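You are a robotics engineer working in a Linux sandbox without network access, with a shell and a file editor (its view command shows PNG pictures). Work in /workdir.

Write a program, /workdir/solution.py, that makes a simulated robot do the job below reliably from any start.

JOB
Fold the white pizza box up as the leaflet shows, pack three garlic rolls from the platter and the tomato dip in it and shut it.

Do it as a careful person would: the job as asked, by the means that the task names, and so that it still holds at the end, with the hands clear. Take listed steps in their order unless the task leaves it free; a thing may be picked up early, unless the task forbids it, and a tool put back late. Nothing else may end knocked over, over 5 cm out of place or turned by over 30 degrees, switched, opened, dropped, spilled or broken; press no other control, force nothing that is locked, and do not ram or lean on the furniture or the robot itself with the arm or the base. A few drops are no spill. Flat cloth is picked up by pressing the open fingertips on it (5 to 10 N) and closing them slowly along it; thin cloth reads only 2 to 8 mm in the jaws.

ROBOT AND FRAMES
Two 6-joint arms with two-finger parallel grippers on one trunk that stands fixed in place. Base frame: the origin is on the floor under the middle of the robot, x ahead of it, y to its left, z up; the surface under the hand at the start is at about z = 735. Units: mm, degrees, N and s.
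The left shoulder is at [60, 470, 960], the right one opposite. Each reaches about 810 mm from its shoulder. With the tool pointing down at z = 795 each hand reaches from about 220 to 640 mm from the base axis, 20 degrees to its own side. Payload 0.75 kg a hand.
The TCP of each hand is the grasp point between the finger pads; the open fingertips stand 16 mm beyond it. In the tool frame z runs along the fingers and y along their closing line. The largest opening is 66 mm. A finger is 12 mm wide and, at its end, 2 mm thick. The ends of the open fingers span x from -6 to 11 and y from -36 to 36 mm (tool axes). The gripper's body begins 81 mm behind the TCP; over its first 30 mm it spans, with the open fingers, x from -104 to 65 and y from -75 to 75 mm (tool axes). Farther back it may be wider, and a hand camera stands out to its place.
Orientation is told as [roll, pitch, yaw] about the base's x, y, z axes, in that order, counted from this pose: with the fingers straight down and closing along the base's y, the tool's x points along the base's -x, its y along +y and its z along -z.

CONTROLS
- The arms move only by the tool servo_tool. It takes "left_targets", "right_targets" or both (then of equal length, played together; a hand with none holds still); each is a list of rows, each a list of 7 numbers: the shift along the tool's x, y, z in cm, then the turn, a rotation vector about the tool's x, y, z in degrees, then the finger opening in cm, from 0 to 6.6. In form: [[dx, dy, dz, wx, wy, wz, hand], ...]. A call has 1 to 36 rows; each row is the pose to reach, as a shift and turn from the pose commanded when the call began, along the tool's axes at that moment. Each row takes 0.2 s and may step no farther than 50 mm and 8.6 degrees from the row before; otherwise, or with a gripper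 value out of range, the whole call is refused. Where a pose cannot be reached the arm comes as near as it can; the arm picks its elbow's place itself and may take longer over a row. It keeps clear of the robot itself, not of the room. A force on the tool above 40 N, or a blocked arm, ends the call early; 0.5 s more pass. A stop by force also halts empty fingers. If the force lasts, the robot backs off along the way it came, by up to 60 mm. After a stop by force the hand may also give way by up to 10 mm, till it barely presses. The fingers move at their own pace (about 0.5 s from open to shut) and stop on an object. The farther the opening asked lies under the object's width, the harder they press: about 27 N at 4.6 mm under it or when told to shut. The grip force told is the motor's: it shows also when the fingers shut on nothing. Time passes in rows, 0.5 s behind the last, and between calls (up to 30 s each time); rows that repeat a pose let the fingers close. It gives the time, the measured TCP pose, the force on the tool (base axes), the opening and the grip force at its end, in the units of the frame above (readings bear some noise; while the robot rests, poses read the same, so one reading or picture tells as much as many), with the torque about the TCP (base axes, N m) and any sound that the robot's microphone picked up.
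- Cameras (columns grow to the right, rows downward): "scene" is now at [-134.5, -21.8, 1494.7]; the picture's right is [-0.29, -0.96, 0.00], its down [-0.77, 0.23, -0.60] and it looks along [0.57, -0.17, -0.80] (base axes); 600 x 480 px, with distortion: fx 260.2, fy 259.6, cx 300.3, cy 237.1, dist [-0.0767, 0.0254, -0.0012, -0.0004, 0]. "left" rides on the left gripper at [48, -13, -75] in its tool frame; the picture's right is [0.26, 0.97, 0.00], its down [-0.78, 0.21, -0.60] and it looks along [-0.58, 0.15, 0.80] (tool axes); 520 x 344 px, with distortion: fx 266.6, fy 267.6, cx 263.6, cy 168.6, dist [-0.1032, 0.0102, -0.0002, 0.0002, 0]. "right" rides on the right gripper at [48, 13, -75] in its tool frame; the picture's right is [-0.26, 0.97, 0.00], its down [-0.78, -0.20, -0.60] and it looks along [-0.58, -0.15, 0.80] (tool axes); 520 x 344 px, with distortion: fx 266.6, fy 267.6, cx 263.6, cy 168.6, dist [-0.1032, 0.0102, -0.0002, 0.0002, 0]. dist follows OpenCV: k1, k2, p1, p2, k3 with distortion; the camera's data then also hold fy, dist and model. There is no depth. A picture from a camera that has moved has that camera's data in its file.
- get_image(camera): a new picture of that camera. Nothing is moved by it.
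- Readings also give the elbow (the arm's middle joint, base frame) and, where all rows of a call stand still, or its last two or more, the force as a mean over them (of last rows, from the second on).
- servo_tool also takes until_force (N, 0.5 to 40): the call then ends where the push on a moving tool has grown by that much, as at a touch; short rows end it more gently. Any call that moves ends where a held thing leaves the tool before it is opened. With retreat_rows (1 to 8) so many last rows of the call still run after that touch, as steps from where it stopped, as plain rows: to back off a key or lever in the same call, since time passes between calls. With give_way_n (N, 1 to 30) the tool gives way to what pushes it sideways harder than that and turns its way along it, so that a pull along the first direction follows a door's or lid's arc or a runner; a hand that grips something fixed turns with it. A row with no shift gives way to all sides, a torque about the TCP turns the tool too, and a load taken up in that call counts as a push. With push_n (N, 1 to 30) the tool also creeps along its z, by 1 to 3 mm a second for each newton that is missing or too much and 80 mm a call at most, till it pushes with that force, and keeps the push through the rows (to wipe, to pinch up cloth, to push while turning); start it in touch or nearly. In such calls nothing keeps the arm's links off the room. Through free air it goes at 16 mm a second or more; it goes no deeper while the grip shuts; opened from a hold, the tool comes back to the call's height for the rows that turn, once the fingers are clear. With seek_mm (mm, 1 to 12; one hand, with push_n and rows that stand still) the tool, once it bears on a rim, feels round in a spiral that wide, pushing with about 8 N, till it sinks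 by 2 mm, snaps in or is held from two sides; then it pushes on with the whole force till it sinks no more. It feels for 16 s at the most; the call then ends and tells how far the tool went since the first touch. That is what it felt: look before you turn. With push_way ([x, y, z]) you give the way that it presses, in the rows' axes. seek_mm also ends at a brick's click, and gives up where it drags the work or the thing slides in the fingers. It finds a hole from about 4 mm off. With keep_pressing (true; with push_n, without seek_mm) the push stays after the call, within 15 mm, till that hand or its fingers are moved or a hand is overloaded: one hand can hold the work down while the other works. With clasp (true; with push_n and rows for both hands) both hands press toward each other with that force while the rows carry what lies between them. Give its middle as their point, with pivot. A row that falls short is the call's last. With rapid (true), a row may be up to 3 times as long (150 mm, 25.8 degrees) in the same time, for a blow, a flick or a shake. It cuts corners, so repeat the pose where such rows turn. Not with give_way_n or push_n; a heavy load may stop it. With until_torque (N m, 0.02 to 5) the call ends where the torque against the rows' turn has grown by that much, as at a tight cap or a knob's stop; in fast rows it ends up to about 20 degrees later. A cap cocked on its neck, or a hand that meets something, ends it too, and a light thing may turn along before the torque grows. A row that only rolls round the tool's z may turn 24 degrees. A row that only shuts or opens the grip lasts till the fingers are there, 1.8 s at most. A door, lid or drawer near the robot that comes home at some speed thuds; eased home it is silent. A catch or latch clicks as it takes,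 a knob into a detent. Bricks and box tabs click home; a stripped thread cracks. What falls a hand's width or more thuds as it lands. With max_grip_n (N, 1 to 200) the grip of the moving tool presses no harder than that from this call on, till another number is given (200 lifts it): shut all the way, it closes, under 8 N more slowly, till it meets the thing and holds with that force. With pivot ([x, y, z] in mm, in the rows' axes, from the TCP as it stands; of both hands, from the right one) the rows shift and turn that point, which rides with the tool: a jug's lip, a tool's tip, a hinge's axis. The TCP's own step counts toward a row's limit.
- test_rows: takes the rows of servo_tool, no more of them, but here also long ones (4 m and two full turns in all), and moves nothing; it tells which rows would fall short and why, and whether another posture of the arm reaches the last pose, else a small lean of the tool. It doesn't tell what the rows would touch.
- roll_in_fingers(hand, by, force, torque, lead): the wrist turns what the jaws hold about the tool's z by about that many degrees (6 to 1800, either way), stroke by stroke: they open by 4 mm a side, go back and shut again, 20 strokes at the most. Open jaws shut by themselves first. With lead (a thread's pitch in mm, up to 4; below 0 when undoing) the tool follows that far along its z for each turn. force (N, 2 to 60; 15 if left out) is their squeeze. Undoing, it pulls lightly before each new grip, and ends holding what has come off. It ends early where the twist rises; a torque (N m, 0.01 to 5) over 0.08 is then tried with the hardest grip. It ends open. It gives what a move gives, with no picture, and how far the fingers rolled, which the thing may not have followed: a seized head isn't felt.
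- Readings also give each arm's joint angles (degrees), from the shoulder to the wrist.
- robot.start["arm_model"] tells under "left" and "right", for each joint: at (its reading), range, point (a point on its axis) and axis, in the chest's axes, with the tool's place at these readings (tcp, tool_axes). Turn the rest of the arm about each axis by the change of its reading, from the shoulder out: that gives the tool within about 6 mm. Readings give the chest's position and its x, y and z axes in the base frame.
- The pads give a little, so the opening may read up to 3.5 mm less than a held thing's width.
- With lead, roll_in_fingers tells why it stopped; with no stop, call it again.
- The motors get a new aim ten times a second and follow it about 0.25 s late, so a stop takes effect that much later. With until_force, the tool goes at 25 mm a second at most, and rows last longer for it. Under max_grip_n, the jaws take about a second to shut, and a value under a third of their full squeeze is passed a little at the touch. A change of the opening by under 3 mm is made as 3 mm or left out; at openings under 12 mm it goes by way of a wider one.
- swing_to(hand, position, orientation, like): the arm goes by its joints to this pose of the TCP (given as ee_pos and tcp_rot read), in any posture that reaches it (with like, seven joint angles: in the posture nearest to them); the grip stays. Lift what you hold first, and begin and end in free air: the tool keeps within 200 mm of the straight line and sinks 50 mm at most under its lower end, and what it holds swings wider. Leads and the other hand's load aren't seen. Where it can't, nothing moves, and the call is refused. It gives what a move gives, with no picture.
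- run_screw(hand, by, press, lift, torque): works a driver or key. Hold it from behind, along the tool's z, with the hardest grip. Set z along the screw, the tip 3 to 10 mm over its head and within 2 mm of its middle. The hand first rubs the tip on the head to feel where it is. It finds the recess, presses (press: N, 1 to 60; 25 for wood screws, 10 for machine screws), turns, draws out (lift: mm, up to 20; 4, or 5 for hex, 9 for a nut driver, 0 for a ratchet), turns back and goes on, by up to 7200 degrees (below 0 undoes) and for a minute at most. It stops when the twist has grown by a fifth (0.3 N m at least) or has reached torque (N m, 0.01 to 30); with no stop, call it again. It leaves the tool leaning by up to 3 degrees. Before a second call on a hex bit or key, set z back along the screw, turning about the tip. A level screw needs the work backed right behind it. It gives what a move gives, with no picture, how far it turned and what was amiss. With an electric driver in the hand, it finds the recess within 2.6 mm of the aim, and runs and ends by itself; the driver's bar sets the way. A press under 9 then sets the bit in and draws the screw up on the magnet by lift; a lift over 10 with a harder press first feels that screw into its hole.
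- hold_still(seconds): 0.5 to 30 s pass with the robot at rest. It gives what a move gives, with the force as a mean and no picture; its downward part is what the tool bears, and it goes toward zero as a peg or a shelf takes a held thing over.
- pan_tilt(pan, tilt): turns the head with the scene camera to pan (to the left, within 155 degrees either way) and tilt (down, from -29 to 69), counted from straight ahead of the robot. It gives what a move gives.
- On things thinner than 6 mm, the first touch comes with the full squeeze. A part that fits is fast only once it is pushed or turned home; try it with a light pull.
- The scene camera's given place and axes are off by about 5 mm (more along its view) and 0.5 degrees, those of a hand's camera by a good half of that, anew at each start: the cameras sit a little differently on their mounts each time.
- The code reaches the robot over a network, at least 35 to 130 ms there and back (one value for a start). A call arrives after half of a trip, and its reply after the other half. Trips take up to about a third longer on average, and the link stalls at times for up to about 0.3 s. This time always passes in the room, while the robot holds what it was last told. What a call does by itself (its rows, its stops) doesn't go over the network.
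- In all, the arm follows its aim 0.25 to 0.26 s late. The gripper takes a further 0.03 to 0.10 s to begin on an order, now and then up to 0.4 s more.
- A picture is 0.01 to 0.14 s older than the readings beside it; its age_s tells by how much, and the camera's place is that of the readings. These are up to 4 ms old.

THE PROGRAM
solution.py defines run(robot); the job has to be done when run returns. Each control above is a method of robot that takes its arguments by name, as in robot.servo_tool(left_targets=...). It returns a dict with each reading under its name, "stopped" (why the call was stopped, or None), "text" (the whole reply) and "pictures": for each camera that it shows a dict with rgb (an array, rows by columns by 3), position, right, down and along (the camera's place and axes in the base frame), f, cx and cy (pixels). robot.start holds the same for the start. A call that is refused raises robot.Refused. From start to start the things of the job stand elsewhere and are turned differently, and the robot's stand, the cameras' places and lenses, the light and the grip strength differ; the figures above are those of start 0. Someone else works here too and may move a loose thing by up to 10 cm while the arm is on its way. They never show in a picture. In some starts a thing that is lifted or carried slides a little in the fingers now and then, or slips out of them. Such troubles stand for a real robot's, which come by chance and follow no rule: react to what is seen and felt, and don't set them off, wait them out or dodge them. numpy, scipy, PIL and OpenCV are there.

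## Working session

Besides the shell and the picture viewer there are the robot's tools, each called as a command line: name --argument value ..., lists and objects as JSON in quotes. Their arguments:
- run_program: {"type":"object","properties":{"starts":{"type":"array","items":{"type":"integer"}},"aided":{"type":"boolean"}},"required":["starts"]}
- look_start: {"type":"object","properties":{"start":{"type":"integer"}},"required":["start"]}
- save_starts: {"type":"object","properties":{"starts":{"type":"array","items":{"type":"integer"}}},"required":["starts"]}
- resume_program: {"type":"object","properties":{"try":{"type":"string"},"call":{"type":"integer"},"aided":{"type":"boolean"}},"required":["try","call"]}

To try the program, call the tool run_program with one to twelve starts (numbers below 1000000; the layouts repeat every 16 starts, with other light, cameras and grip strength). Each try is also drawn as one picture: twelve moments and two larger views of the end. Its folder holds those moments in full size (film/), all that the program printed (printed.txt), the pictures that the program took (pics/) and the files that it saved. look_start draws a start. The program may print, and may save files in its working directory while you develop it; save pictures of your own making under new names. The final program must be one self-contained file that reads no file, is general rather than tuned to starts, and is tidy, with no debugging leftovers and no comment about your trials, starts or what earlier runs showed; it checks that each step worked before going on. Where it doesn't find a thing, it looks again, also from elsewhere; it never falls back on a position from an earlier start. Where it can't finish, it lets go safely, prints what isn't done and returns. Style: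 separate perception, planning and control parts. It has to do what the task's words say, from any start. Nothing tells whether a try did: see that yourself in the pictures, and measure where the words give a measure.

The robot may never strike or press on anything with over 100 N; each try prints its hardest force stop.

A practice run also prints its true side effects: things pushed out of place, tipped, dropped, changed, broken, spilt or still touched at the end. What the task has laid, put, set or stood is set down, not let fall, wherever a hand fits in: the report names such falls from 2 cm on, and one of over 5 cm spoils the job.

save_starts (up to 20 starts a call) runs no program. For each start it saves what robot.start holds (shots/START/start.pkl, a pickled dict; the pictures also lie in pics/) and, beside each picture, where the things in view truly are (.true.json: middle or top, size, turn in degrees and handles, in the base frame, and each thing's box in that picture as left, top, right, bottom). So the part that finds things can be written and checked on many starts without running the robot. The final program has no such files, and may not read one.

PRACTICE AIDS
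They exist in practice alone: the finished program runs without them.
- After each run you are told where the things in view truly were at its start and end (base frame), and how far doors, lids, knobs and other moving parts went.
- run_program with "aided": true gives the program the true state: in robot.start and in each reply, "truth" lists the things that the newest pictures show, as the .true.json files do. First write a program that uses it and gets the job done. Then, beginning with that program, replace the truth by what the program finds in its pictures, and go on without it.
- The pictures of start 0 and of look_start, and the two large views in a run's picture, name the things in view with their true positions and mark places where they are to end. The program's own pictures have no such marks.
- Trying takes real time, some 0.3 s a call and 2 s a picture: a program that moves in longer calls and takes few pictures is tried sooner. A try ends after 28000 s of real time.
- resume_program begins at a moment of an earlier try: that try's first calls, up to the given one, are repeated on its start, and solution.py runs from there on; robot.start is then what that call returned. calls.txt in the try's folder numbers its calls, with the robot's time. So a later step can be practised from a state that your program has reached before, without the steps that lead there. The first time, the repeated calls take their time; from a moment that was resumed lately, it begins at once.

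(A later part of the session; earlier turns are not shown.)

```bash
cd /workdir; mkdir -p dev; cat > dev/base.py <<'EOF'
import numpy as np, cv2, pickle
from scipy.spatial.transform import Rotation as Rot
R0 = np.diag([-1.0, 1.0, -1.0])
def rpy2R(r): return Rot.from_euler('xyz', r, degrees=True).as_matrix() @ R0
def R2rpy(R): return Rot.from_matrix(R @ R0).as_euler('xyz', degrees=True)
def camK(p): return np.array([[p['f'],0,p['cx']],[0,p['fy'],p['cy']],[0,0,1.]])
def camR(p): return np.array([p['right'],p['down'],p['along']],float).T
def rays(p, uv):
    n = cv2.undistortPoints(np.asarray(uv,float).reshape(-1,1,2), camK(p), np.asarray(p['dist'],float)).reshape(-1,2)
    return np.c_[n,np.ones(len(n))] @ camR(p).T
def backproj(p, uv, z):
    d = rays(p, uv); o=np.asarray(p['position'],float)
    return o + d*((z-o[2])/d[:,2])[:,None]
def proj(p, X):
    q=(np.asarray(X,float).reshape(-1,3)-p['position'])@camR(p)
    x=q[:,0]/q[:,2]; y=q[:,1]/q[:,2]; k1,k2,p1,p2,k3=p['dist']; r2=x*x+y*y
    g=1+k1*r2+k2*r2*r2+k3*r2**3
    xd=x*g+2*p1*x*y+p2*(r2+2*x*x); yd=y*g+p1*(r2+2*y*y)+2*p2*x*y
    return np.c_[p['f']*xd+p['cx'],p['fy']*yd+p['cy']]
EOF
python3 -c "
import sys; sys.path.insert(0,'dev')
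from base import *
d=pickle.load(open('shots/0/start.pkl','rb'))
p=d['pictures']['scene']
print(backproj(p,[[302,172],[200,196],[28,342],[433,238],[360,127]],735))
p=d['pictures']['left']
print(backproj(p,[[253,240],[110,226]],735))
"
cat > solution.py <<'EOF'
import numpy as np, pickle
from scipy.spatial.transform import Rotation as Rot
R0 = np.diag([-1.0, 1.0, -1.0])
def rpy2R(r): return Rot.from_euler('xyz', r, degrees=True).as_matrix() @ R0
def R2rpy(R): return Rot.from_matrix(R @ R0).as_euler('xyz', degrees=True)
def run(robot):
    out=[]
    for pos,rot in [([560,60,900],[0,-35,-15]),([620,130,930],[0,-35,-15]),([620,20,930],[0,-35,-15]),([600,130,830],[0,-35,-15]),([600,20,830],[0,-35,-15]),
                    ([420,200,950],[0,20,0]),([420,250,830],[0,20,0]),([420,50,830],[0,20,0]),([420,-60,830],[0,20,0])]:
        try:
            r=robot.swing_to(hand='left',position=pos,orientation=rot)
            print(r['text'])
            r=robot.get_image(camera='left')
            out.append(r)
        except robot.Refused as e: print('refused',e)
    r=robot.swing_to(hand='left',position=[300,450,1000],orientation=[0,0,0])
    r=robot.get_image(camera='scene'); out.append(r)
    print(r['text'])
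    pickle.dump(out,open('out.pkl','wb'))
EOF
```

```text
[[ 750.87118227 -296.65776774  735.        ]
 [ 729.82664085  154.76651409  735.        ]
 [ 266.29333527  688.46624412  735.        ]
 [ 258.50930157 -652.42535564  735.        ]
 [1023.69920111 -709.25602986  735.        ]]
[[ 708.00780144  128.44927057  735.        ]
 [ 740.87381742 -187.6170739   735.        ]]
```

run_program --starts '[0]' --aided true

```text
start 0: the program ran to its end; ended at 14 s after 18 calls; force stops 0; side effects: none; picture: runs/002_start0/film.png
truly, at the start (base frame, mm): white pizza box middle [453.0, 157.0, 736.0], turned -179.0 degrees; garlic roll middle [451.0, -365.0, 760.0], turned -172.0 degrees; white pizza box inside top [453.0, 155.0, 738.0], turned -179.0 degrees; garlic roll middle [519.0, -407.0, 760.0], turned -132.0 degrees; garlic roll middle [384.0, -322.0, 760.0], turned 148.0 degrees; tomato dip middle [587.0, -450.0, 760.0], turned -122.0 degrees; white pizza box right back ear middle [346.0, 48.0, 736.0], turned to 0.0 degrees (shut 90.0, open 0.0); platter middle [485.0, -386.0, 741.0], turned -122.0 degrees; white pizza box right lid wing middle [358.0, -59.0, 736.0], turned to 0.0 degrees (shut 90.0, open 0.0); white pizza box right side middle [345.0, 156.0, 736.0], turned to -0.0 degrees (shut 90.0, open 0.0); white pizza box back wall middle [454.0, 49.0, 736.0], turned to -0.0 degrees (shut 90.0, open 0.0); white pizza box lid middle [455.0, -54.0, 736.0], turned to 0.0 degrees (shut 90.0, open 0.0); white pizza box lid flap middle [456.0, -153.0, 736.0], turned to 0.0 degrees (shut 90.0, open 0.0); white pizza box right front ear middle [344.0, 263.0, 736.0], turned to -0.0 degrees (shut 90.0, open 0.0); white pizza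 box left back ear middle [562.0, 50.0, 736.0], turned to 0.0 degrees (shut 90.0, open 0.0); white pizza box left lid wing middle [553.0, -57.0, 736.0], turned to 0.0 degrees (shut 90.0, open 0.0)
truly, at the end (base frame, mm): white pizza box middle [453.0, 157.0, 736.0], turned -179.0 degrees; garlic roll middle [451.0, -365.0, 760.0], turned -172.0 degrees; white pizza box inside top [453.0, 155.0, 738.0], turned -179.0 degrees; garlic roll middle [519.0, -407.0, 760.0], turned -132.0 degrees; garlic roll middle [384.0, -322.0, 760.0], turned 148.0 degrees; tomato dip middle [587.0, -450.0, 760.0], turned -122.0 degrees; platter middle [485.0, -386.0, 741.0], turned -122.0 degrees; white pizza box right front ear middle [344.0, 263.0, 736.0], turned to -0.0 degrees (shut 90.0, open 0.0); white pizza box inner wall middle [452.0, 324.0, 736.0], turned to -0.0 degrees (shut 90.0, open 0.0); white pizza box wall top middle [452.0, 295.0, 736.0], turned to -0.0 degrees (shut 90.0, open 0.0); white pizza box front wall middle [452.0, 265.0, 736.0], turned to -0.0 degrees (shut 90.0, open 0.0); white pizza box lid flap middle [456.0, -153.0, 736.0], turned to 0.0 degrees (shut 90.0, open 0.0); white pizza box right side middle [345.0, 156.0, 736.0], turned to -0.0 degrees (shut 90.0, open 0.0); white pizza box left front ear middle [560.0, 265.0, 736.0], turned to -0.0 degrees (shut 90.0, open 0.0); white pizza box right lid wing middle [358.0, -59.0, 736.0], turned to 0.0 degrees (shut 90.0, open 0.0); white pizza box lid middle [455.0, -54.0, 736.0], turned to 0.0 degrees (shut 90.0, open 0.0)
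truly, parts that move: white pizza box right back ear turns from 90 (shut) to 0 (open) degrees: 0 at the start, 0 to 0 on the way, 0 at the end; white pizza box right lid wing turns from 90 (shut) to 0 (open) degrees: 0 at the start, 0 to 0 on the way, 0 at the end; white pizza box right side turns from 90 (shut) to 0 (open) degrees: -0 at the start, -0 to -0 on the way, -0 at the end; white pizza box back wall turns from 90 (shut) to 0 (open) degrees: -0 at the start, -0 to -0 on the way, -0 at the end; white pizza box lid turns from 90 (shut) to 0 (open) degrees: 0 at the start, 0 to 0 on the way, 0 at the end; white pizza box lid flap turns from 90 (shut) to 0 (open) degrees: 0 at the start, 0 to 0 on the way, 0 at the end; white pizza box right front ear turns from 90 (shut) to 0 (open) degrees: -0 at the start, -0 to -0 on the way, -0 at the end; white pizza box left back ear turns from 90 (shut) to 0 (open) degrees: 0 at the start, 0 to 0 on the way, 0 at the end
1]
right_force: [0.9, -0.5, 0.7]
right_wrist_torque: [0.01, -0.01, 0.01]
right_gripper_width: 66.0
right_grip_force: 0.0
right_joint angles: [18.1, -1.4, 0.0, 94.9, -0.1, 87.7, 17.9]
right_elbow: [110.0, -453.9, 1261.1]
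chest position: [0.1, 0.0, 960.0]
chest axes: [[1.0, 0.0, 0.0], [0.0, 1.0, 0.0], [0.0, 0.0, 1.0]]
head pan, tilt: [-16.8, 53.5]
time: 7.6
left_ee_pos: [420.1, 199.5, 933.5]
left_tcp_rot: [1.5, 21.1, 0.5]
left_force: [4.2, -2.2, 0.0]
left_wrist_torque: [0.0, -0.08, 0.03]
left_gripper_width: 66.0
left_grip_force: 0.1
left_joint angles: [32.5, 34.0, 0.0, 66.6, 10.1, 98.0, 32.4]
left_elbow: [243.2, 353.0, 1175.1]
right_ee_pos: [390.3, -362.3, 1043.4]
right_tcp_rot: [-0.4, 1.0, 0.1]
right_force: [0.5, 0.2, -0.7]
right_wrist_torque: [-0.03, 0.02, 0.01]
right_gripper_width: 66.0
right_grip_force: 0.1
right_joint angles: [18.1, -1.4, 0.0, 94.9, -0.1, 87.7, 17.9]
right_elbow: [110.0, -453.9, 1261.1]
chest position: [0.1, 0.0, 960.0]
chest axes: [[1.0, 0.0, 0.0], [0.0, 1.0, 0.0], [0.0, 0.0, 1.0]]
head pan, tilt: [-16.8, 53.5]
time: 8.8
left_ee_pos: [418.8, 249.9, 827.4]
left_tcp_rot: [0.4, 20.5, 0.3]
left_force: [0.7, 0.3, 1.1]
left_wrist_torque: [0.01, 0.02, 0.02]
left_gripper_width: 66.0
left_grip_force: 0.0
left_joint angles: [27.3, 36.0, 0.0, 84.7, 9.2, 77.9, 24.1]
left_elbow: [260.0, 367.0, 1167.8]
right_ee_pos: [390.3, -362.3, 1043.4]
right_tcp_rot: [-0.4, 1.0, 0.1]
right_force: [0.1, 0.9, 0.7]
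right_wrist_torque: [-0.04, 0.0, 0.01]
right_gripper_width: 66.0
right_grip_force: 0.1
right_joint angles: [18.1, -1.4, 0.0, 94.9, -0.1, 87.7, 17.9]
right_elbow: [110.0, -453.9, 1261.1]
chest position: [0.1, 0.0, 960.0]
chest axes: [[1.0, 0.0, 0.0], [0.0, 1.0, 0.0], [0.0, 0.0, 1.0]]
head pan, tilt: [-16.8, 53.5]
time: 10.9
left_ee_pos: [418.6, 54.1, 819.8]
left_tcp_rot: [1.1, 20.9, 0.4]
left_force: [-4.7, 4.8, 0.4]
left_wrist_torque: [-0.02, -0.07, -0.05]
left_gripper_width: 66.0
left_grip_force: 0.0
left_joint angles: [44.3, 68.3, 0.0, 23.4, 14.1, 103.9, 45.9]
left_elbow: [274.9, 260.0, 1016.1]
right_ee_pos: [390.3, -362.3, 1043.4]
right_tcp_rot: [-0.4, 1.0, 0.1]
right_force: [0.5, -0.8, 0.0]
right_wrist_torque: [-0.01, -0.01, 0.04]
right_gripper_width: 66.0
right_grip_force: 0.0
right_joint angles: [18.1, -1.4, 0.0, 94.9, -0.1, 87.7, 17.9]
right_elbow: [110.0, -453.9, 1261.1]
chest position: [0.1, 0.0, 960.0]
chest axes: [[1.0, 0.0, 0.0], [0.0, 1.0, 0.0], [0.0, 0.0, 1.0]]
head pan, tilt: [-16.8, 53.5]
refused it found no way there; nothing moved
taken
```

```bash
cd /workdir; ls -R runs/002_start0; cat runs/002_start0/calls.txt; grep -E "refused|^time|left_ee|left_tcp" runs/002_start0/printed.txt
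```

```text
runs/002_start0:
calls.txt
film
film.png
out.pkl
pics
printed.txt
solution.py

runs/002_start0/film:
00_0s.png
01_0s.png
02_6s.png
03_6s.png
04_6s.png
05_11s.png
06_11s.png
07_14s.png
08_14s.png
09_14s.png
10_14s.png
11_14s.png

runs/002_start0/pics:
000_left.json
000_left.png
000_right.json
000_right.png
000_scene.json
000_scene.png
002_left.json
002_left.png
004_left.json
004_left.png
007_left.json
007_left.png
010_left.json
010_left.png
012_left.json
012_left.png
014_left.json
014_left.png
017_left.json
017_left.png
020_scene.json
020_scene.png
1 1.8 s swing_to
2 1.9 s get_image
3 2.9 s swing_to
4 3.0 s get_image
5 4.1 s swing_to
6 4.2 s get_image
7 5.9 s swing_to
8 5.9 s get_image
9 7.6 s swing_to
10 7.6 s get_image
11 8.8 s swing_to
12 8.9 s get_image
13 10.9 s swing_to
14 11.0 s get_image
15 13.8 s swing_to
16 13.9 s get_image
time: 1.8
left_ee_pos: [557.3, 61.1, 892.0]
left_tcp_rot: [0.0, -33.9, -14.7]
time: 2.9
left_ee_pos: [618.8, 139.5, 903.0]
left_tcp_rot: [0.9, -32.4, -14.6]
refused it found no way there; nothing moved
time: 4.1
left_ee_pos: [598.5, 133.3, 822.5]
left_tcp_rot: [0.7, -34.0, -15.1]
time: 5.9
left_ee_pos: [596.5, 24.0, 814.7]
left_tcp_rot: [1.0, -33.5, -15.5]
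time: 7.6
left_ee_pos: [420.1, 199.5, 933.5]
left_tcp_rot: [1.5, 21.1, 0.5]
time: 8.8
left_ee_pos: [418.8, 249.9, 827.4]
left_tcp_rot: [0.4, 20.5, 0.3]
time: 10.9
left_ee_pos: [418.6, 54.1, 819.8]
left_tcp_rot: [1.1, 20.9, 0.4]
refused it found no way there; nothing moved
```

View /workdir/runs/002_start0/film.png

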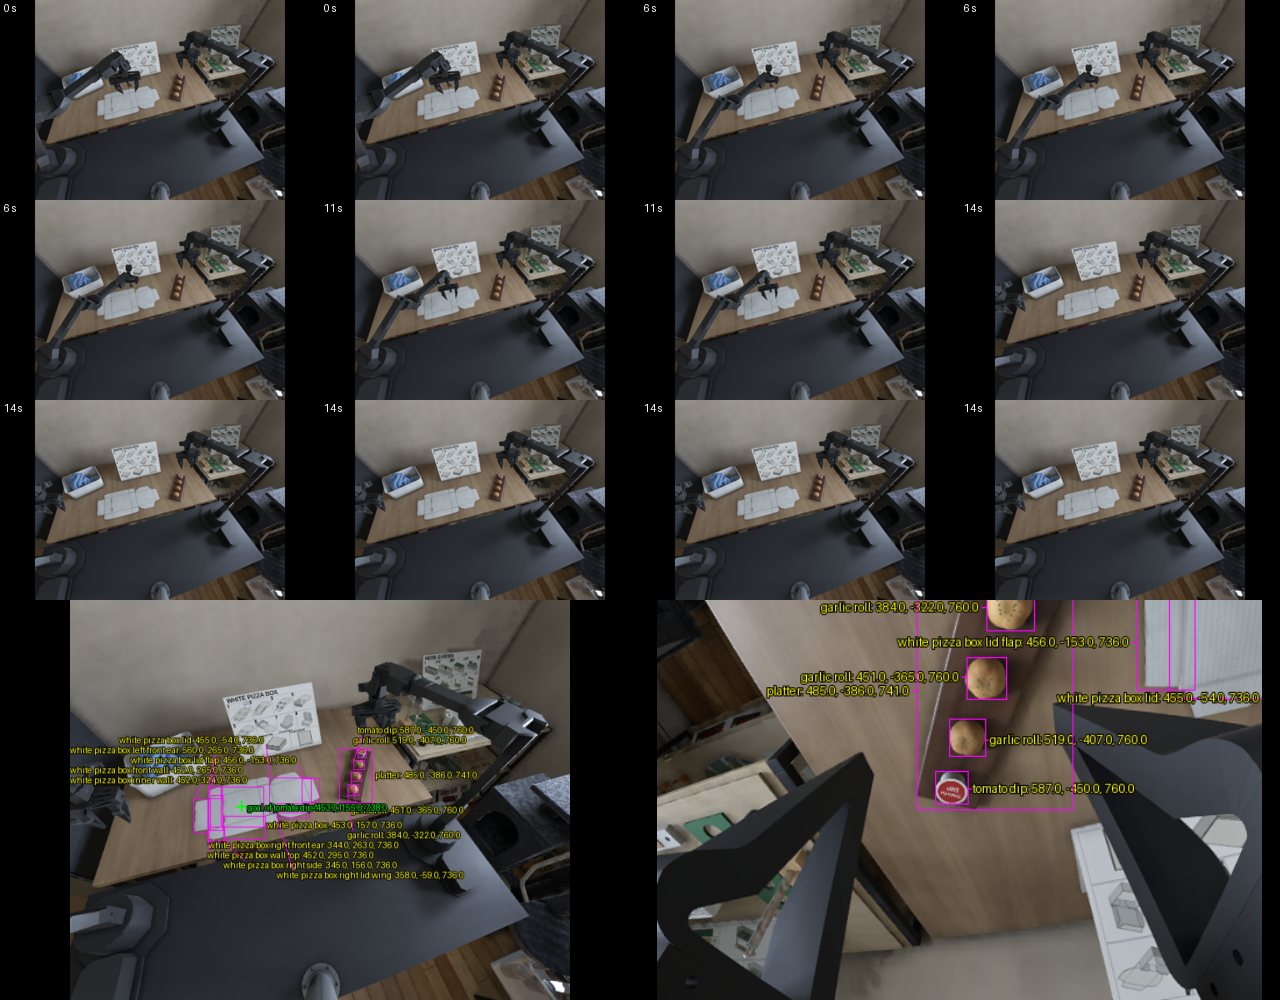

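```bash
cd /workdir; python3 -c "
from PIL import Image
import numpy as np
ims=[np.array(Image.open(f'runs/002_start0/pics/{n}_left.png').convert('RGB').rotate(180).resize((780,516),Image.LANCZOS)) for n in ['002','004','007','010']]
Image.fromarray(np.vstack([np.hstack(ims[:2]),np.hstack(ims[2:])])).save('tmp/a.jpg',quality=90)
"
```

```text
(no output)
```

View /workdir/tmp/a.jpg

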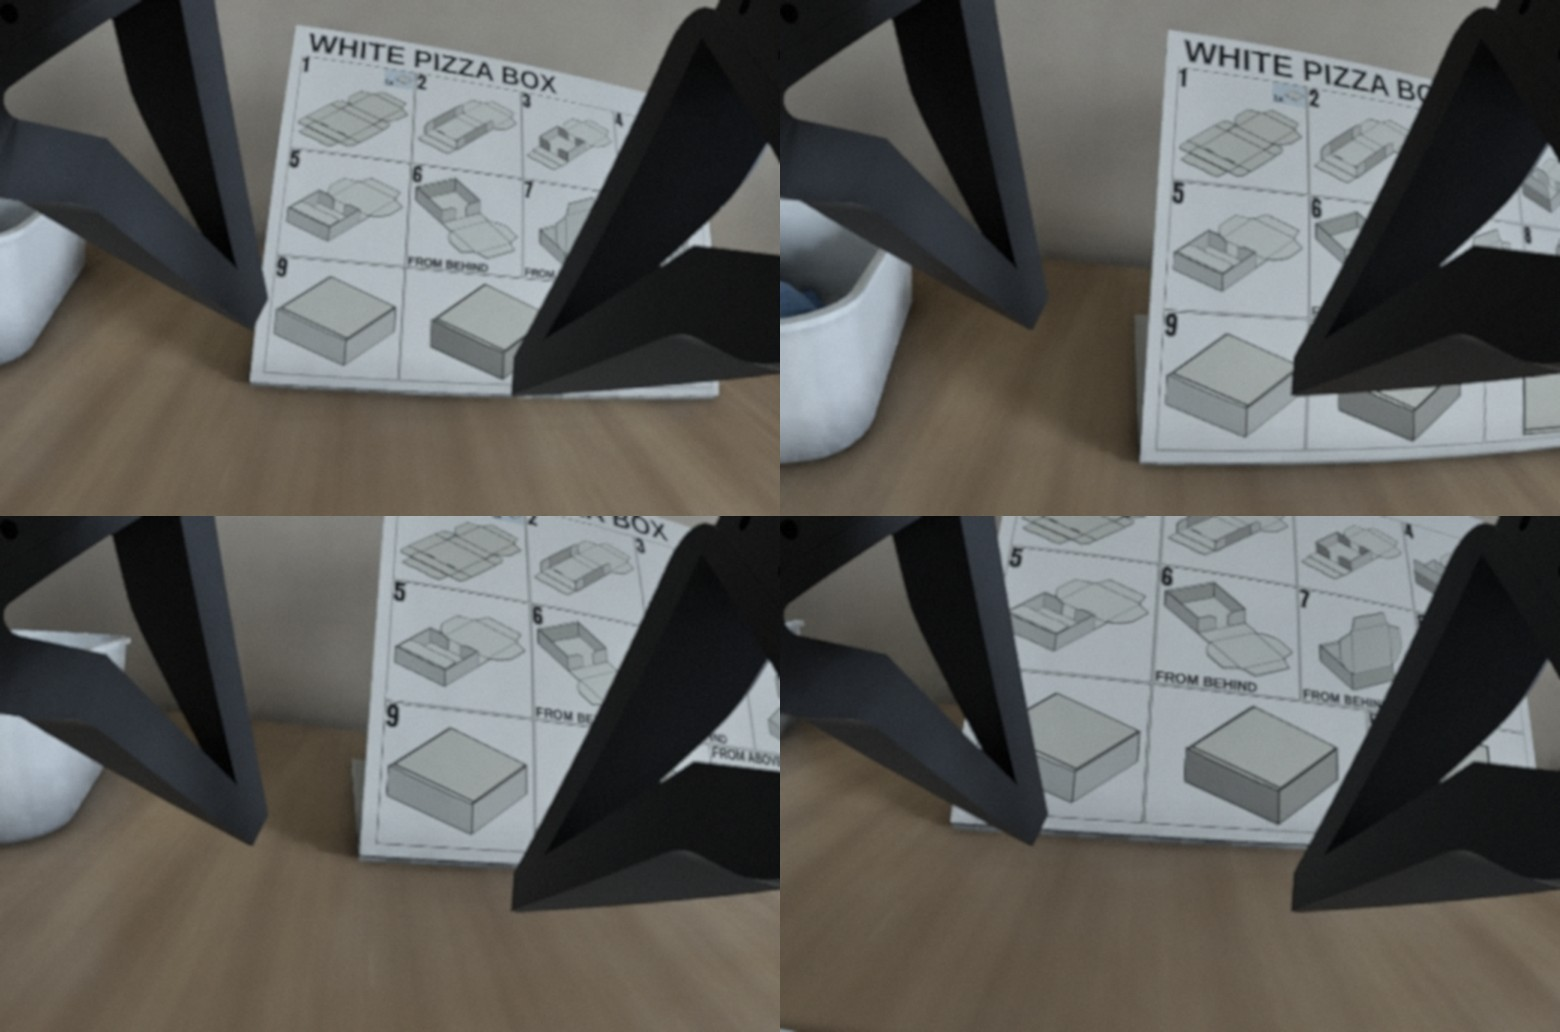

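```bash
cd /workdir; python3 -c "
from PIL import Image
import numpy as np
ims=[np.array(Image.open(f'runs/002_start0/pics/{n}_left.png').convert('RGB').rotate(180).resize((780,516),Image.LANCZOS)) for n in ['012','014','017']]
ims.append(np.array(Image.open('runs/002_start0/pics/020_scene.png').convert('RGB').crop((120,100,380,272+0)).resize((780,516),Image.LANCZOS)))
Image.fromarray(np.vstack([np.hstack(ims[:2]),np.hstack(ims[2:])])).save('tmp/a.jpg',quality=90)
"
cat > solution.py <<'EOF'
import numpy as np, pickle
def run(robot):
    out=[]
    r=robot.swing_to(hand='left',position=[300,450,1000],orientation=[0,0,0])
    for pos,rot in [([600,-160,930],[0,-45,15]),([650,-130,950],[0,-45,15]),([660,-130,900],[0,-45,15]),([660,-190,900],[0,-45,15]),([670,-190,950],[0,-45,15]),([670,-70,950],[0,-45,25]),([660,-70,890],[0,-45,25]),
                    ([380,-100,950],[0,20,15]),([400,-100,850],[0,20,15])]:
        try:
            r=robot.swing_to(hand='right',position=pos,orientation=rot)
            r=robot.get_image(camera='right')
            out.append(r)
        except robot.Refused as e: print('refused',e)
    pickle.dump(out,open('out.pkl','wb'))
EOF
```

```text
(no output)
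```

View /workdir/tmp/a.jpg

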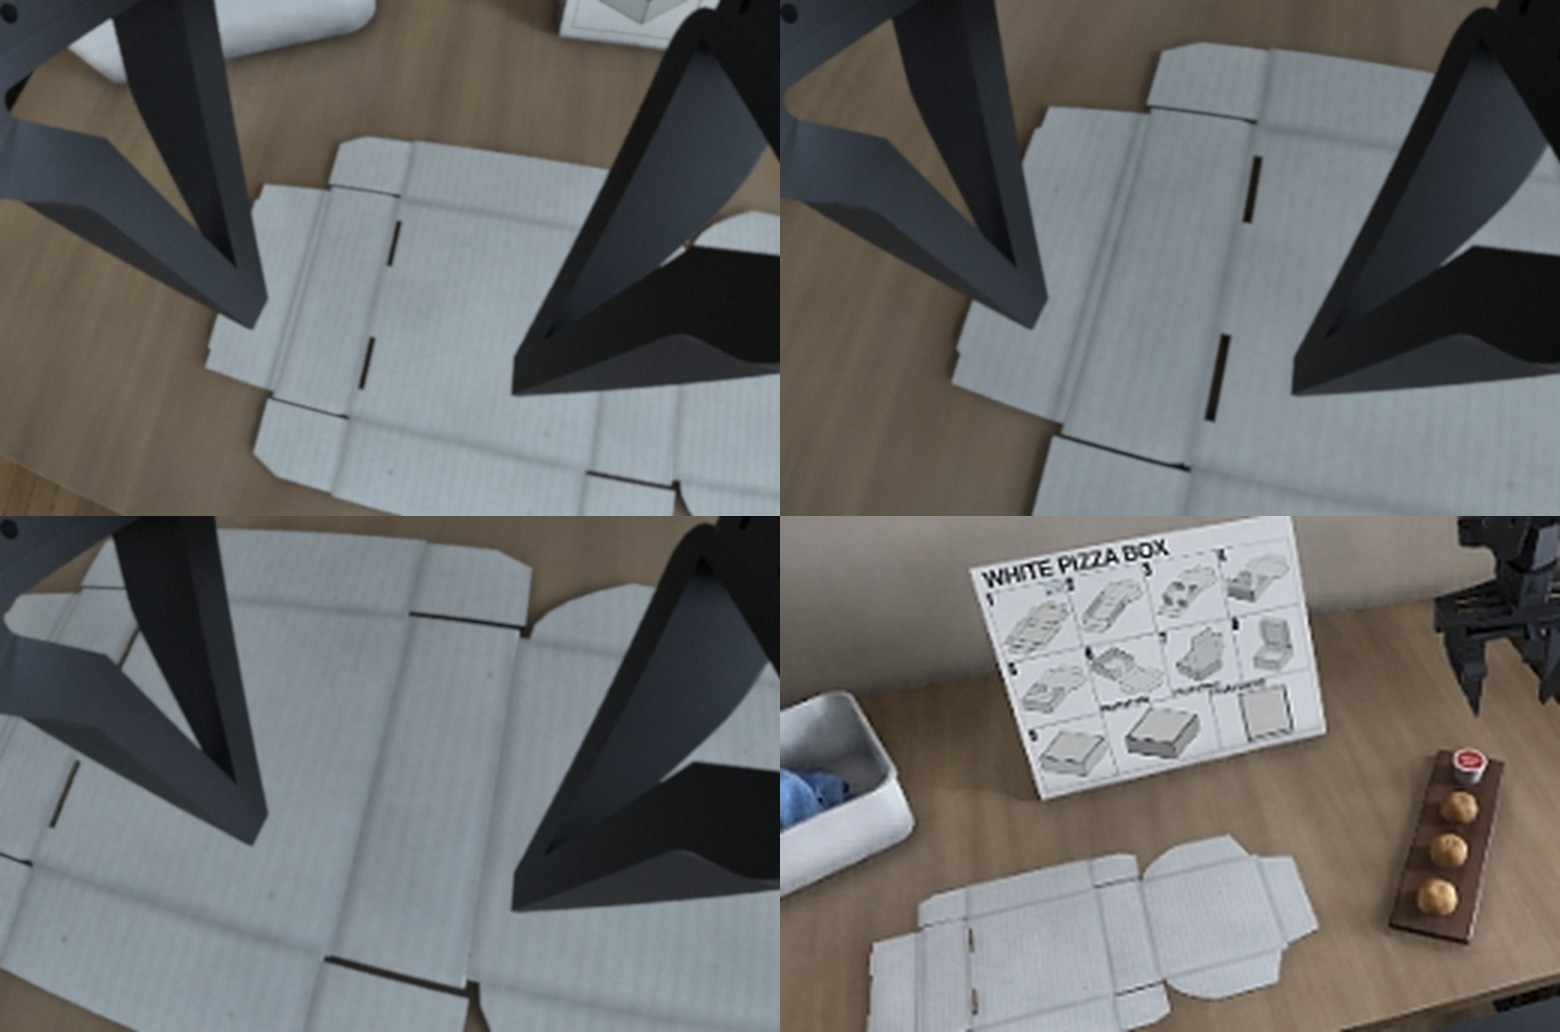

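run_program --starts '[0]' --aided true

```text
start 0: the program ran to its end; ended at 15 s after 19 calls; force stops 0; side effects: none; picture: runs/003_start0/film.png
truly, at the start (base frame, mm): white pizza box middle [453.0, 157.0, 736.0], turned -179.0 degrees; garlic roll middle [451.0, -365.0, 760.0], turned -172.0 degrees; white pizza box inside top [453.0, 155.0, 738.0], turned -179.0 degrees; garlic roll middle [519.0, -407.0, 760.0], turned -132.0 degrees; garlic roll middle [384.0, -322.0, 760.0], turned 148.0 degrees; tomato dip middle [587.0, -450.0, 760.0], turned -122.0 degrees; white pizza box right back ear middle [346.0, 48.0, 736.0], turned to 0.0 degrees (shut 90.0, open 0.0); platter middle [485.0, -386.0, 741.0], turned -122.0 degrees; white pizza box right lid wing middle [358.0, -59.0, 736.0], turned to 0.0 degrees (shut 90.0, open 0.0); white pizza box right side middle [345.0, 156.0, 736.0], turned to -0.0 degrees (shut 90.0, open 0.0); white pizza box back wall middle [454.0, 49.0, 736.0], turned to -0.0 degrees (shut 90.0, open 0.0); white pizza box lid middle [455.0, -54.0, 736.0], turned to 0.0 degrees (shut 90.0, open 0.0); white pizza box lid flap middle [456.0, -153.0, 736.0], turned to 0.0 degrees (shut 90.0, open 0.0); white pizza box right front ear middle [344.0, 263.0, 736.0], turned to -0.0 degrees (shut 90.0, open 0.0); white pizza box left back ear middle [562.0, 50.0, 736.0], turned to 0.0 degrees (shut 90.0, open 0.0); white pizza box left lid wing middle [553.0, -57.0, 736.0], turned to 0.0 degrees (shut 90.0, open 0.0)
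truly, at the end (base frame, mm): white pizza box middle [453.0, 157.0, 736.0], turned -179.0 degrees; garlic roll middle [451.0, -365.0, 760.0], turned -172.0 degrees; white pizza box inside top [453.0, 155.0, 738.0], turned -179.0 degrees; garlic roll middle [519.0, -407.0, 760.0], turned -132.0 degrees; garlic roll middle [384.0, -322.0, 760.0], turned 148.0 degrees; white pizza box right lid wing middle [358.0, -59.0, 736.0], turned to 0.0 degrees (shut 90.0, open 0.0); white pizza box lid middle [455.0, -54.0, 736.0], turned to 0.0 degrees (shut 90.0, open 0.0); white pizza box lid flap middle [456.0, -153.0, 736.0], turned to 0.0 degrees (shut 90.0, open 0.0); white pizza box right back ear middle [346.0, 48.0, 736.0], turned to 0.0 degrees (shut 90.0, open 0.0); white pizza box back wall middle [454.0, 49.0, 736.0], turned to -0.0 degrees (shut 90.0, open 0.0); white pizza box left lid wing middle [553.0, -57.0, 736.0], turned to 0.0 degrees (shut 90.0, open 0.0); white pizza box left back ear middle [562.0, 50.0, 736.0], turned to 0.0 degrees (shut 90.0, open 0.0); white pizza box right side middle [345.0, 156.0, 736.0], turned to -0.0 degrees (shut 90.0, open 0.0); platter middle [485.0, -386.0, 741.0], turned -122.0 degrees; white pizza box left side middle [561.0, 158.0, 736.0], turned to -0.0 degrees (shut 90.0, open 0.0); white pizza box right front ear middle [344.0, 263.0, 736.0], turned to -0.0 degrees (shut 90.0, open 0.0)
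truly, parts that move: white pizza box right back ear turns from 90 (shut) to 0 (open) degrees: 0 at the start, 0 to 0 on the way, 0 at the end; white pizza box right lid wing turns from 90 (shut) to 0 (open) degrees: 0 at the start, 0 to 0 on the way, 0 at the end; white pizza box right side turns from 90 (shut) to 0 (open) degrees: -0 at the start, -0 to -0 on the way, -0 at the end; white pizza box back wall turns from 90 (shut) to 0 (open) degrees: -0 at the start, -0 to -0 on the way, -0 at the end; white pizza box lid turns from 90 (shut) to 0 (open) degrees: 0 at the start, 0 to 0 on the way, 0 at the end; white pizza box lid flap turns from 90 (shut) to 0 (open) degrees: 0 at the start, 0 to 0 on the way, 0 at the end; white pizza box right front ear turns from 90 (shut) to 0 (open) degrees: -0 at the start, -0 to -0 on the way, -0 at the end; white pizza box left back ear turns from 90 (shut) to 0 (open) degrees: 0 at the start, 0 to 0 on the way, 0 at the end
```

```bash
cd /workdir; ls runs/003_start0/pics/*.png; python3 -c "
from PIL import Image
import numpy as np, glob
f=sorted(glob.glob('runs/003_start0/pics/*_right.png'))[1:]
ims=[np.array(Image.open(n).convert('RGB').rotate(180).resize((780,516),Image.LANCZOS)) for n in [f[1],f[2],f[5],f[6]]]
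Image.fromarray(np.vstack([np.hstack(ims[:2]),np.hstack(ims[2:])])).save('tmp/a.jpg',quality=90)
"
```

```text
runs/003_start0/pics/000_left.png
runs/003_start0/pics/000_right.png
runs/003_start0/pics/000_scene.png
runs/003_start0/pics/003_right.png
runs/003_start0/pics/006_right.png
runs/003_start0/pics/008_right.png
runs/003_start0/pics/010_right.png
runs/003_start0/pics/012_right.png
runs/003_start0/pics/015_right.png
runs/003_start0/pics/017_right.png
runs/003_start0/pics/019_right.png
runs/003_start0/pics/021_right.png
```

View /workdir/tmp/a.jpg

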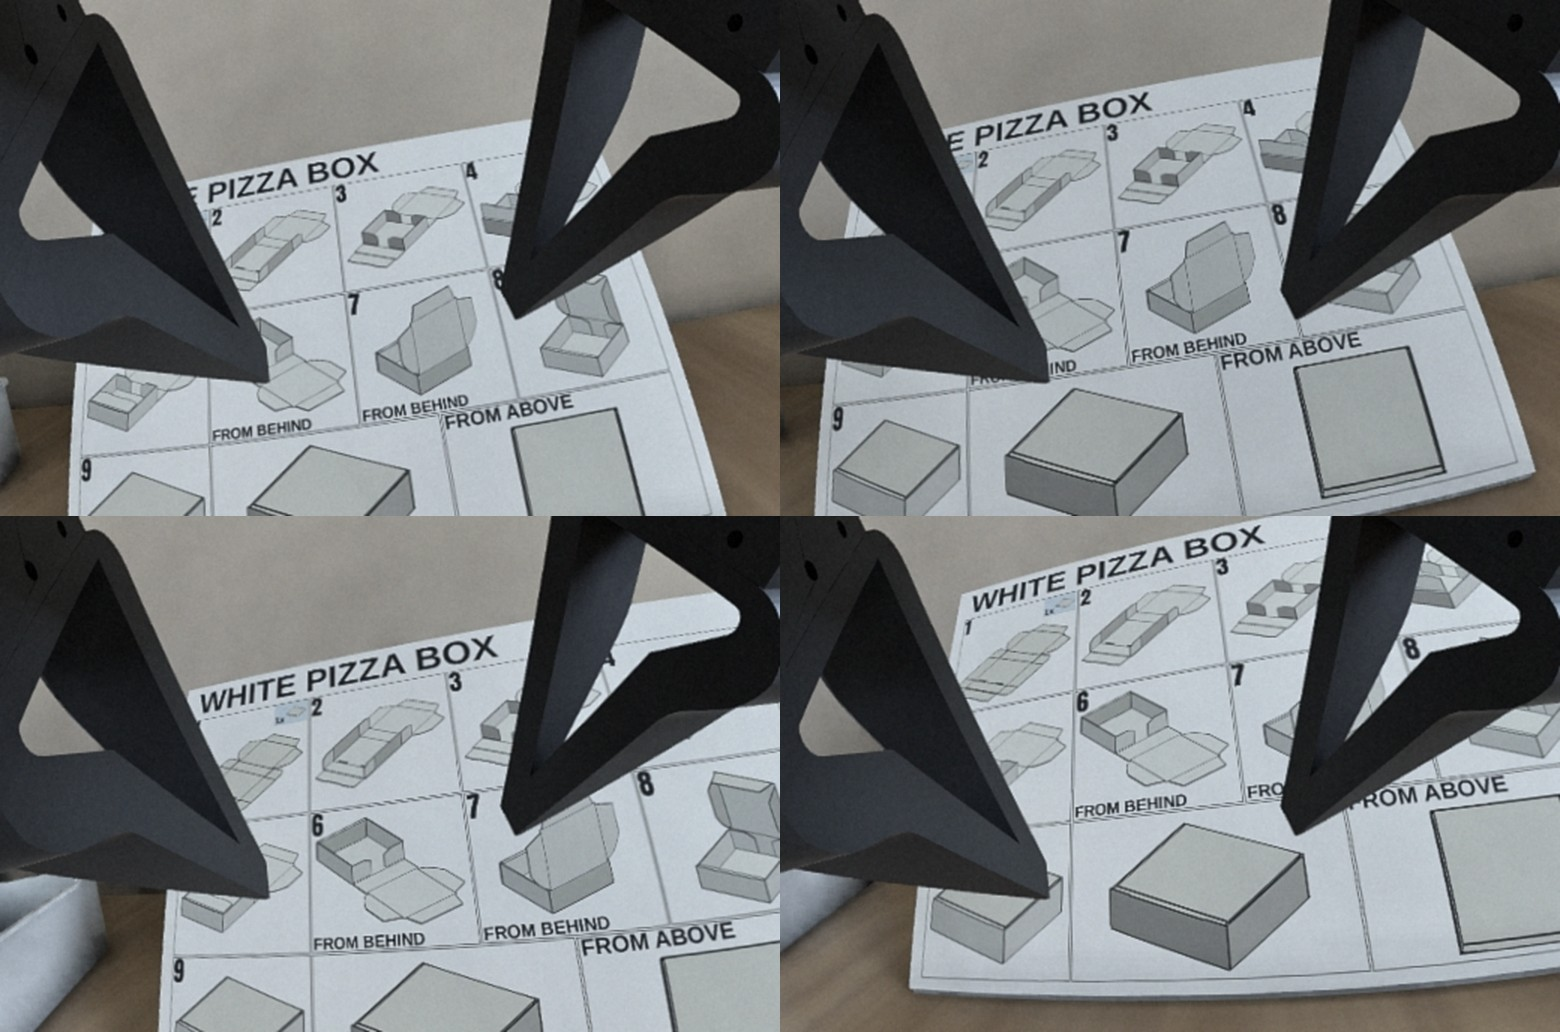

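```bash
cd /workdir
cat > dev/rect.py <<'EOF'
import sys; sys.path.insert(0,'dev')
from base import *
from PIL import Image
def boxT(c,yaw):
    a=np.radians(yaw); R=np.array([[np.cos(a),-np.sin(a),0],[np.sin(a),np.cos(a),0],[0,0,1]]); return R,np.array(c,float)
def rect(p,R,c,s=2.0,xr=(-170,170),yr=(-230,370)):
    ys=np.arange(yr[0],yr[1],1/s); xs=np.arange(xr[0],xr[1],1/s)
    Y,X=np.meshgrid(ys,xs)
    P=np.c_[X.ravel(),Y.ravel(),np.zeros(X.size)]@R.T+c
    uv=proj(p,P).astype(np.float32).reshape(*X.shape,2)
    q=(P-p['position'])@camR(p); bad=((q[:,0]**2+q[:,1]**2)/q[:,2]**2>2.2).reshape(X.shape)|(q[:,2]<0).reshape(X.shape)
    uv[bad]=-10
    return cv2.remap(p['rgb'],uv[...,0],uv[...,1],cv2.INTER_CUBIC)
if __name__=='__main__':
    a=pickle.load(open('runs/002_start0/out.pkl','rb')); b=pickle.load(open('runs/003_start0/out.pkl','rb'))
    R,c=boxT([453,157,738],-179.3)
    ims=[rect(a[-1]['pictures']['scene'],R,c,1.3),rect(a[4]['pictures']['left'],R,c,1.3),rect(b[-2]['pictures']['right'],R,c,1.3),rect(b[-1]['pictures']['right'],R,c,1.3)]
    Image.fromarray(np.vstack([np.hstack(ims[:2]),np.hstack(ims[2:])])).save('tmp/a.jpg',quality=90)
    print(b[-1].keys()); print(b[-1]['truth'] if not isinstance(b[-1]['truth'],list) else b[-1]['truth'][:3])
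EOF
python3 dev/rect.py | cut -c1-1500
```

```text
dict_keys(['stopped', 'text', 'taken', 'truth', 'pictures'])
[{'name': 'white pizza box', 'centre': [453.0, 157.0, 736.0], 'size': [163.0, 163.0, 3.0], 'yaw': -179.0, 'tilt': 0, 'foot_top_z': [735.0, 738.0]}, {'name': 'garlic roll', 'centre': [451.0, -365.0, 760.0], 'size': [48.0, 47.0, 27.0], 'yaw': -172.0, 'tilt': 0, 'foot_top_z': [747.0, 774.0]}, {'name': 'white pizza box inside', 'top': [453.0, 155.0, 738.0], 'size': [136.0, 126.0], 'yaw': -179.0}]
```

View /workdir/tmp/a.jpg

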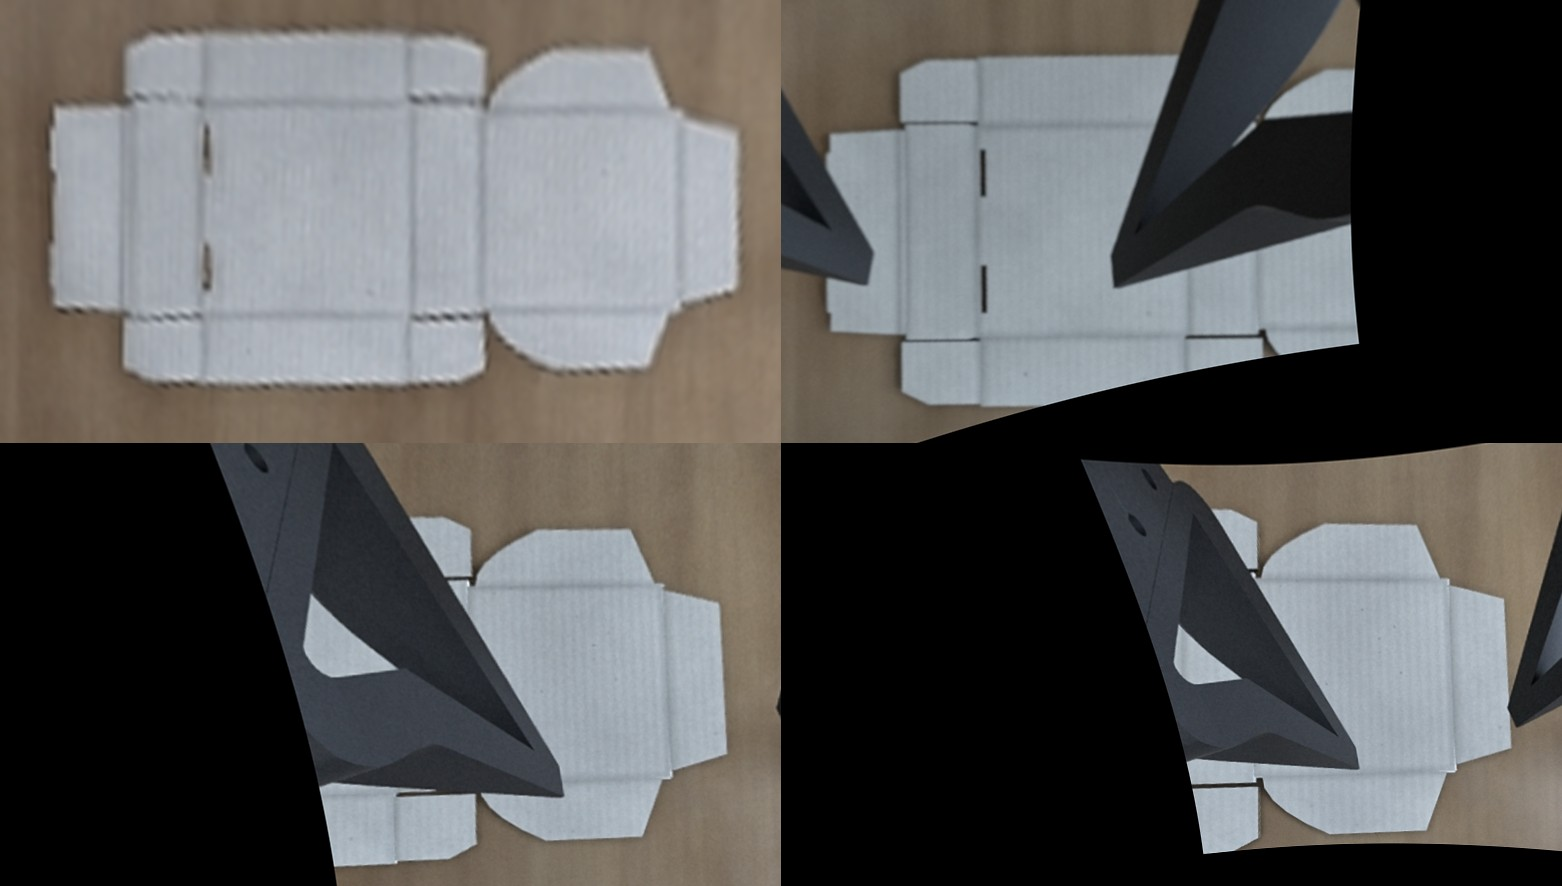

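```bash
cd /workdir; cat > dev/ctl0.py <<'EOF'
import numpy as np, pickle, cv2
from scipy.spatial.transform import Rotation as Rot
np.set_printoptions(precision=1,suppress=True,linewidth=200)
R0 = np.diag([-1.0, 1.0, -1.0])
def rpy2R(r): return Rot.from_euler('xyz', r, degrees=True).as_matrix() @ R0
def R2rpy(R): return Rot.from_matrix(R @ R0).as_euler('xyz', degrees=True)
def rotv(v): return Rot.from_rotvec(np.radians(v)).as_matrix()
def logR(R): return np.degrees(Rot.from_matrix(R).as_rotvec())
class Ctl:
    def __init__(s, robot):
        s.r=robot; s.last=robot.start; s.log=[]
        s.cmd={h:(np.array(s.last[h+'_ee_pos'],float),rpy2R(s.last[h+'_tcp_rot']),s.last[h+'_gripper_width']) for h in('left','right')}
    def keep(s,tag,r):
        s.log.append((tag,{h:s.cmd[h] for h in s.cmd},r))
        if 'left_ee_pos' in r: s.last=r
        return r
    def meas(s,h): return np.array(s.last[h+'_ee_pos'],float),rpy2R(s.last[h+'_tcp_rot'])
    def swing(s,h,p,R):
        r=s.r.swing_to(hand=h,position=list(map(float,p)),orientation=list(map(float,R2rpy(R))))
        s.cmd[h]=(np.array(p,float),R,s.cmd[h][2]); return s.keep('swing',r)
    def rows(s,h,path):
        p0,Rc,_=s.cmd[h]
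        return [[*(Rc.T@(p-p0)/10),*logR(Rc.T@R),g/10] for p,R,g in path]
    def interp(s,h,way,step,astep=6):
        p0,Ra,g0=s.cmd[h]; out=[]
        for w in way:
            p,R,g=w[0],w[1],w[2]
            p=p0 if p is None else np.array(p,float); R=Ra if R is None else R; g=g0 if g is None else g
            rv=logR(Ra.T@R); n=max(1,int(np.ceil(max(np.linalg.norm(p-p0)/step,np.linalg.norm(rv)/astep)-1e-6)))
            for i in range(1,n+1): out.append((p0+(p-p0)*i/n,Ra@rotv(rv*i/n),g))
            p0,Ra,g0=p,R,g
        return out
    def go(s,step=25,tag='go',hold=0,astep=6,opts={},**ways):
        paths={h:s.interp(h,w,step,astep) for h,w in ways.items()}
        n=max(len(p) for p in paths.values())+hold
        for h in paths: paths[h]+= [paths[h][-1]]*(n-len(paths[h]))
        for i in range(0,n,36):
            kw={h+'_targets':[[float(x) for x in r] for r in s.rows(h,p[i:i+36])] for h,p in paths.items()}
            r=s.r.servo_tool(**kw,**opts)
            for h,p in paths.items(): s.cmd[h]=p[i:i+36][-1]
            s.keep(tag,r)
            if r['stopped']:
                print('STOPPED',tag,r['stopped']); break
        return r
    def pic(s,c): return s.keep('pic',s.r.get_image(camera=c))
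    def show(s,h,tag=''):
        p,R=s.meas(h); c=s.cmd[h]
        print(tag,h,'cmd',c[0],'err',p-c[0],'rot',logR(R@c[1].T),'F',np.array(s.last[h+'_force']),'w',s.last[h+'_gripper_width'])
    def save(s): pickle.dump(s.log,open('out.pkl','wb'))
EOF
cat > dev/e1.py <<'EOF'
def run(robot):
    c=Ctl(robot)
    print(robot.test_rows(left_targets=[[0,0,1,0,0,0,6.6],[-80,0,1,0,0,0,6.6]])['text'])
    c.swing('left',[350,30,950],rpy2R([0,0,0]))
    r=c.go(left=[(None,None,66)],hold=1); print(r['text'][-900:], r.keys(), r.get('pictures',{}).keys())
    # view the left gripper with the right camera
    c.swing('right',[350,-110,960],rpy2R([0,0,90])@rotv([0,-53,0]).T); c.show('right'); c.pic('right'); c.pic('scene')
    for g in (66,40,20,0):
        c.go(left=[(None,None,g)],hold=3); c.pic('left'); c.show('left')
    c.pic('right')
    c.go(left=[(None,rpy2R([0,0,-90]),0)],hold=3); c.pic('right')
    c.go(left=[(None,None,66)],hold=3); c.pic('right')
    c.go(left=[([350,80,950],rpy2R([0,0,0]),0)])
    c.go(right=[([350,-250,1000],None,0)])
    # press on the table
    c.go(left=[([400,420,850],None,0)]); c.show('left')
    for z in (800,780,770,765,760,755,750,745,740,735,730,725,730,735,740,745,750,755,760,770):
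        c.go(left=[([400,420,z],None,0)],hold=2); c.show('left')
    for x in (402,404,406,408,410,415,420,418,416,414,412,410,405,400):
        c.go(left=[([x,420,770],None,0)],hold=2); c.show('left')
    c.go(left=[([400,420,740],None,0)],hold=2); c.show('left')
    for y in (418,416,414,412,410,405,400,390):
        c.go(left=[([400,y,740],None,0)],hold=2); c.show('left')
    c.go(left=[([400,390,800],None,0)],hold=2); c.show('left')
    r=c.go(left=[([400,390,720],None,0)],step=5,opts=dict(until_force=5)); c.show('left'); print(r['text'][:300])
    c.go(left=[(None,None,0)],hold=2); c.show('left')
    print(robot.test_rows(left_targets=[[0,0,-1,0,0,0,6.6]])['text'])
    c.go(left=[([400,390,780],None,0)]); c.show('left')
    c.save()
EOF
cat dev/ctl0.py dev/e1.py > solution.py
```

```text
(no output)
```

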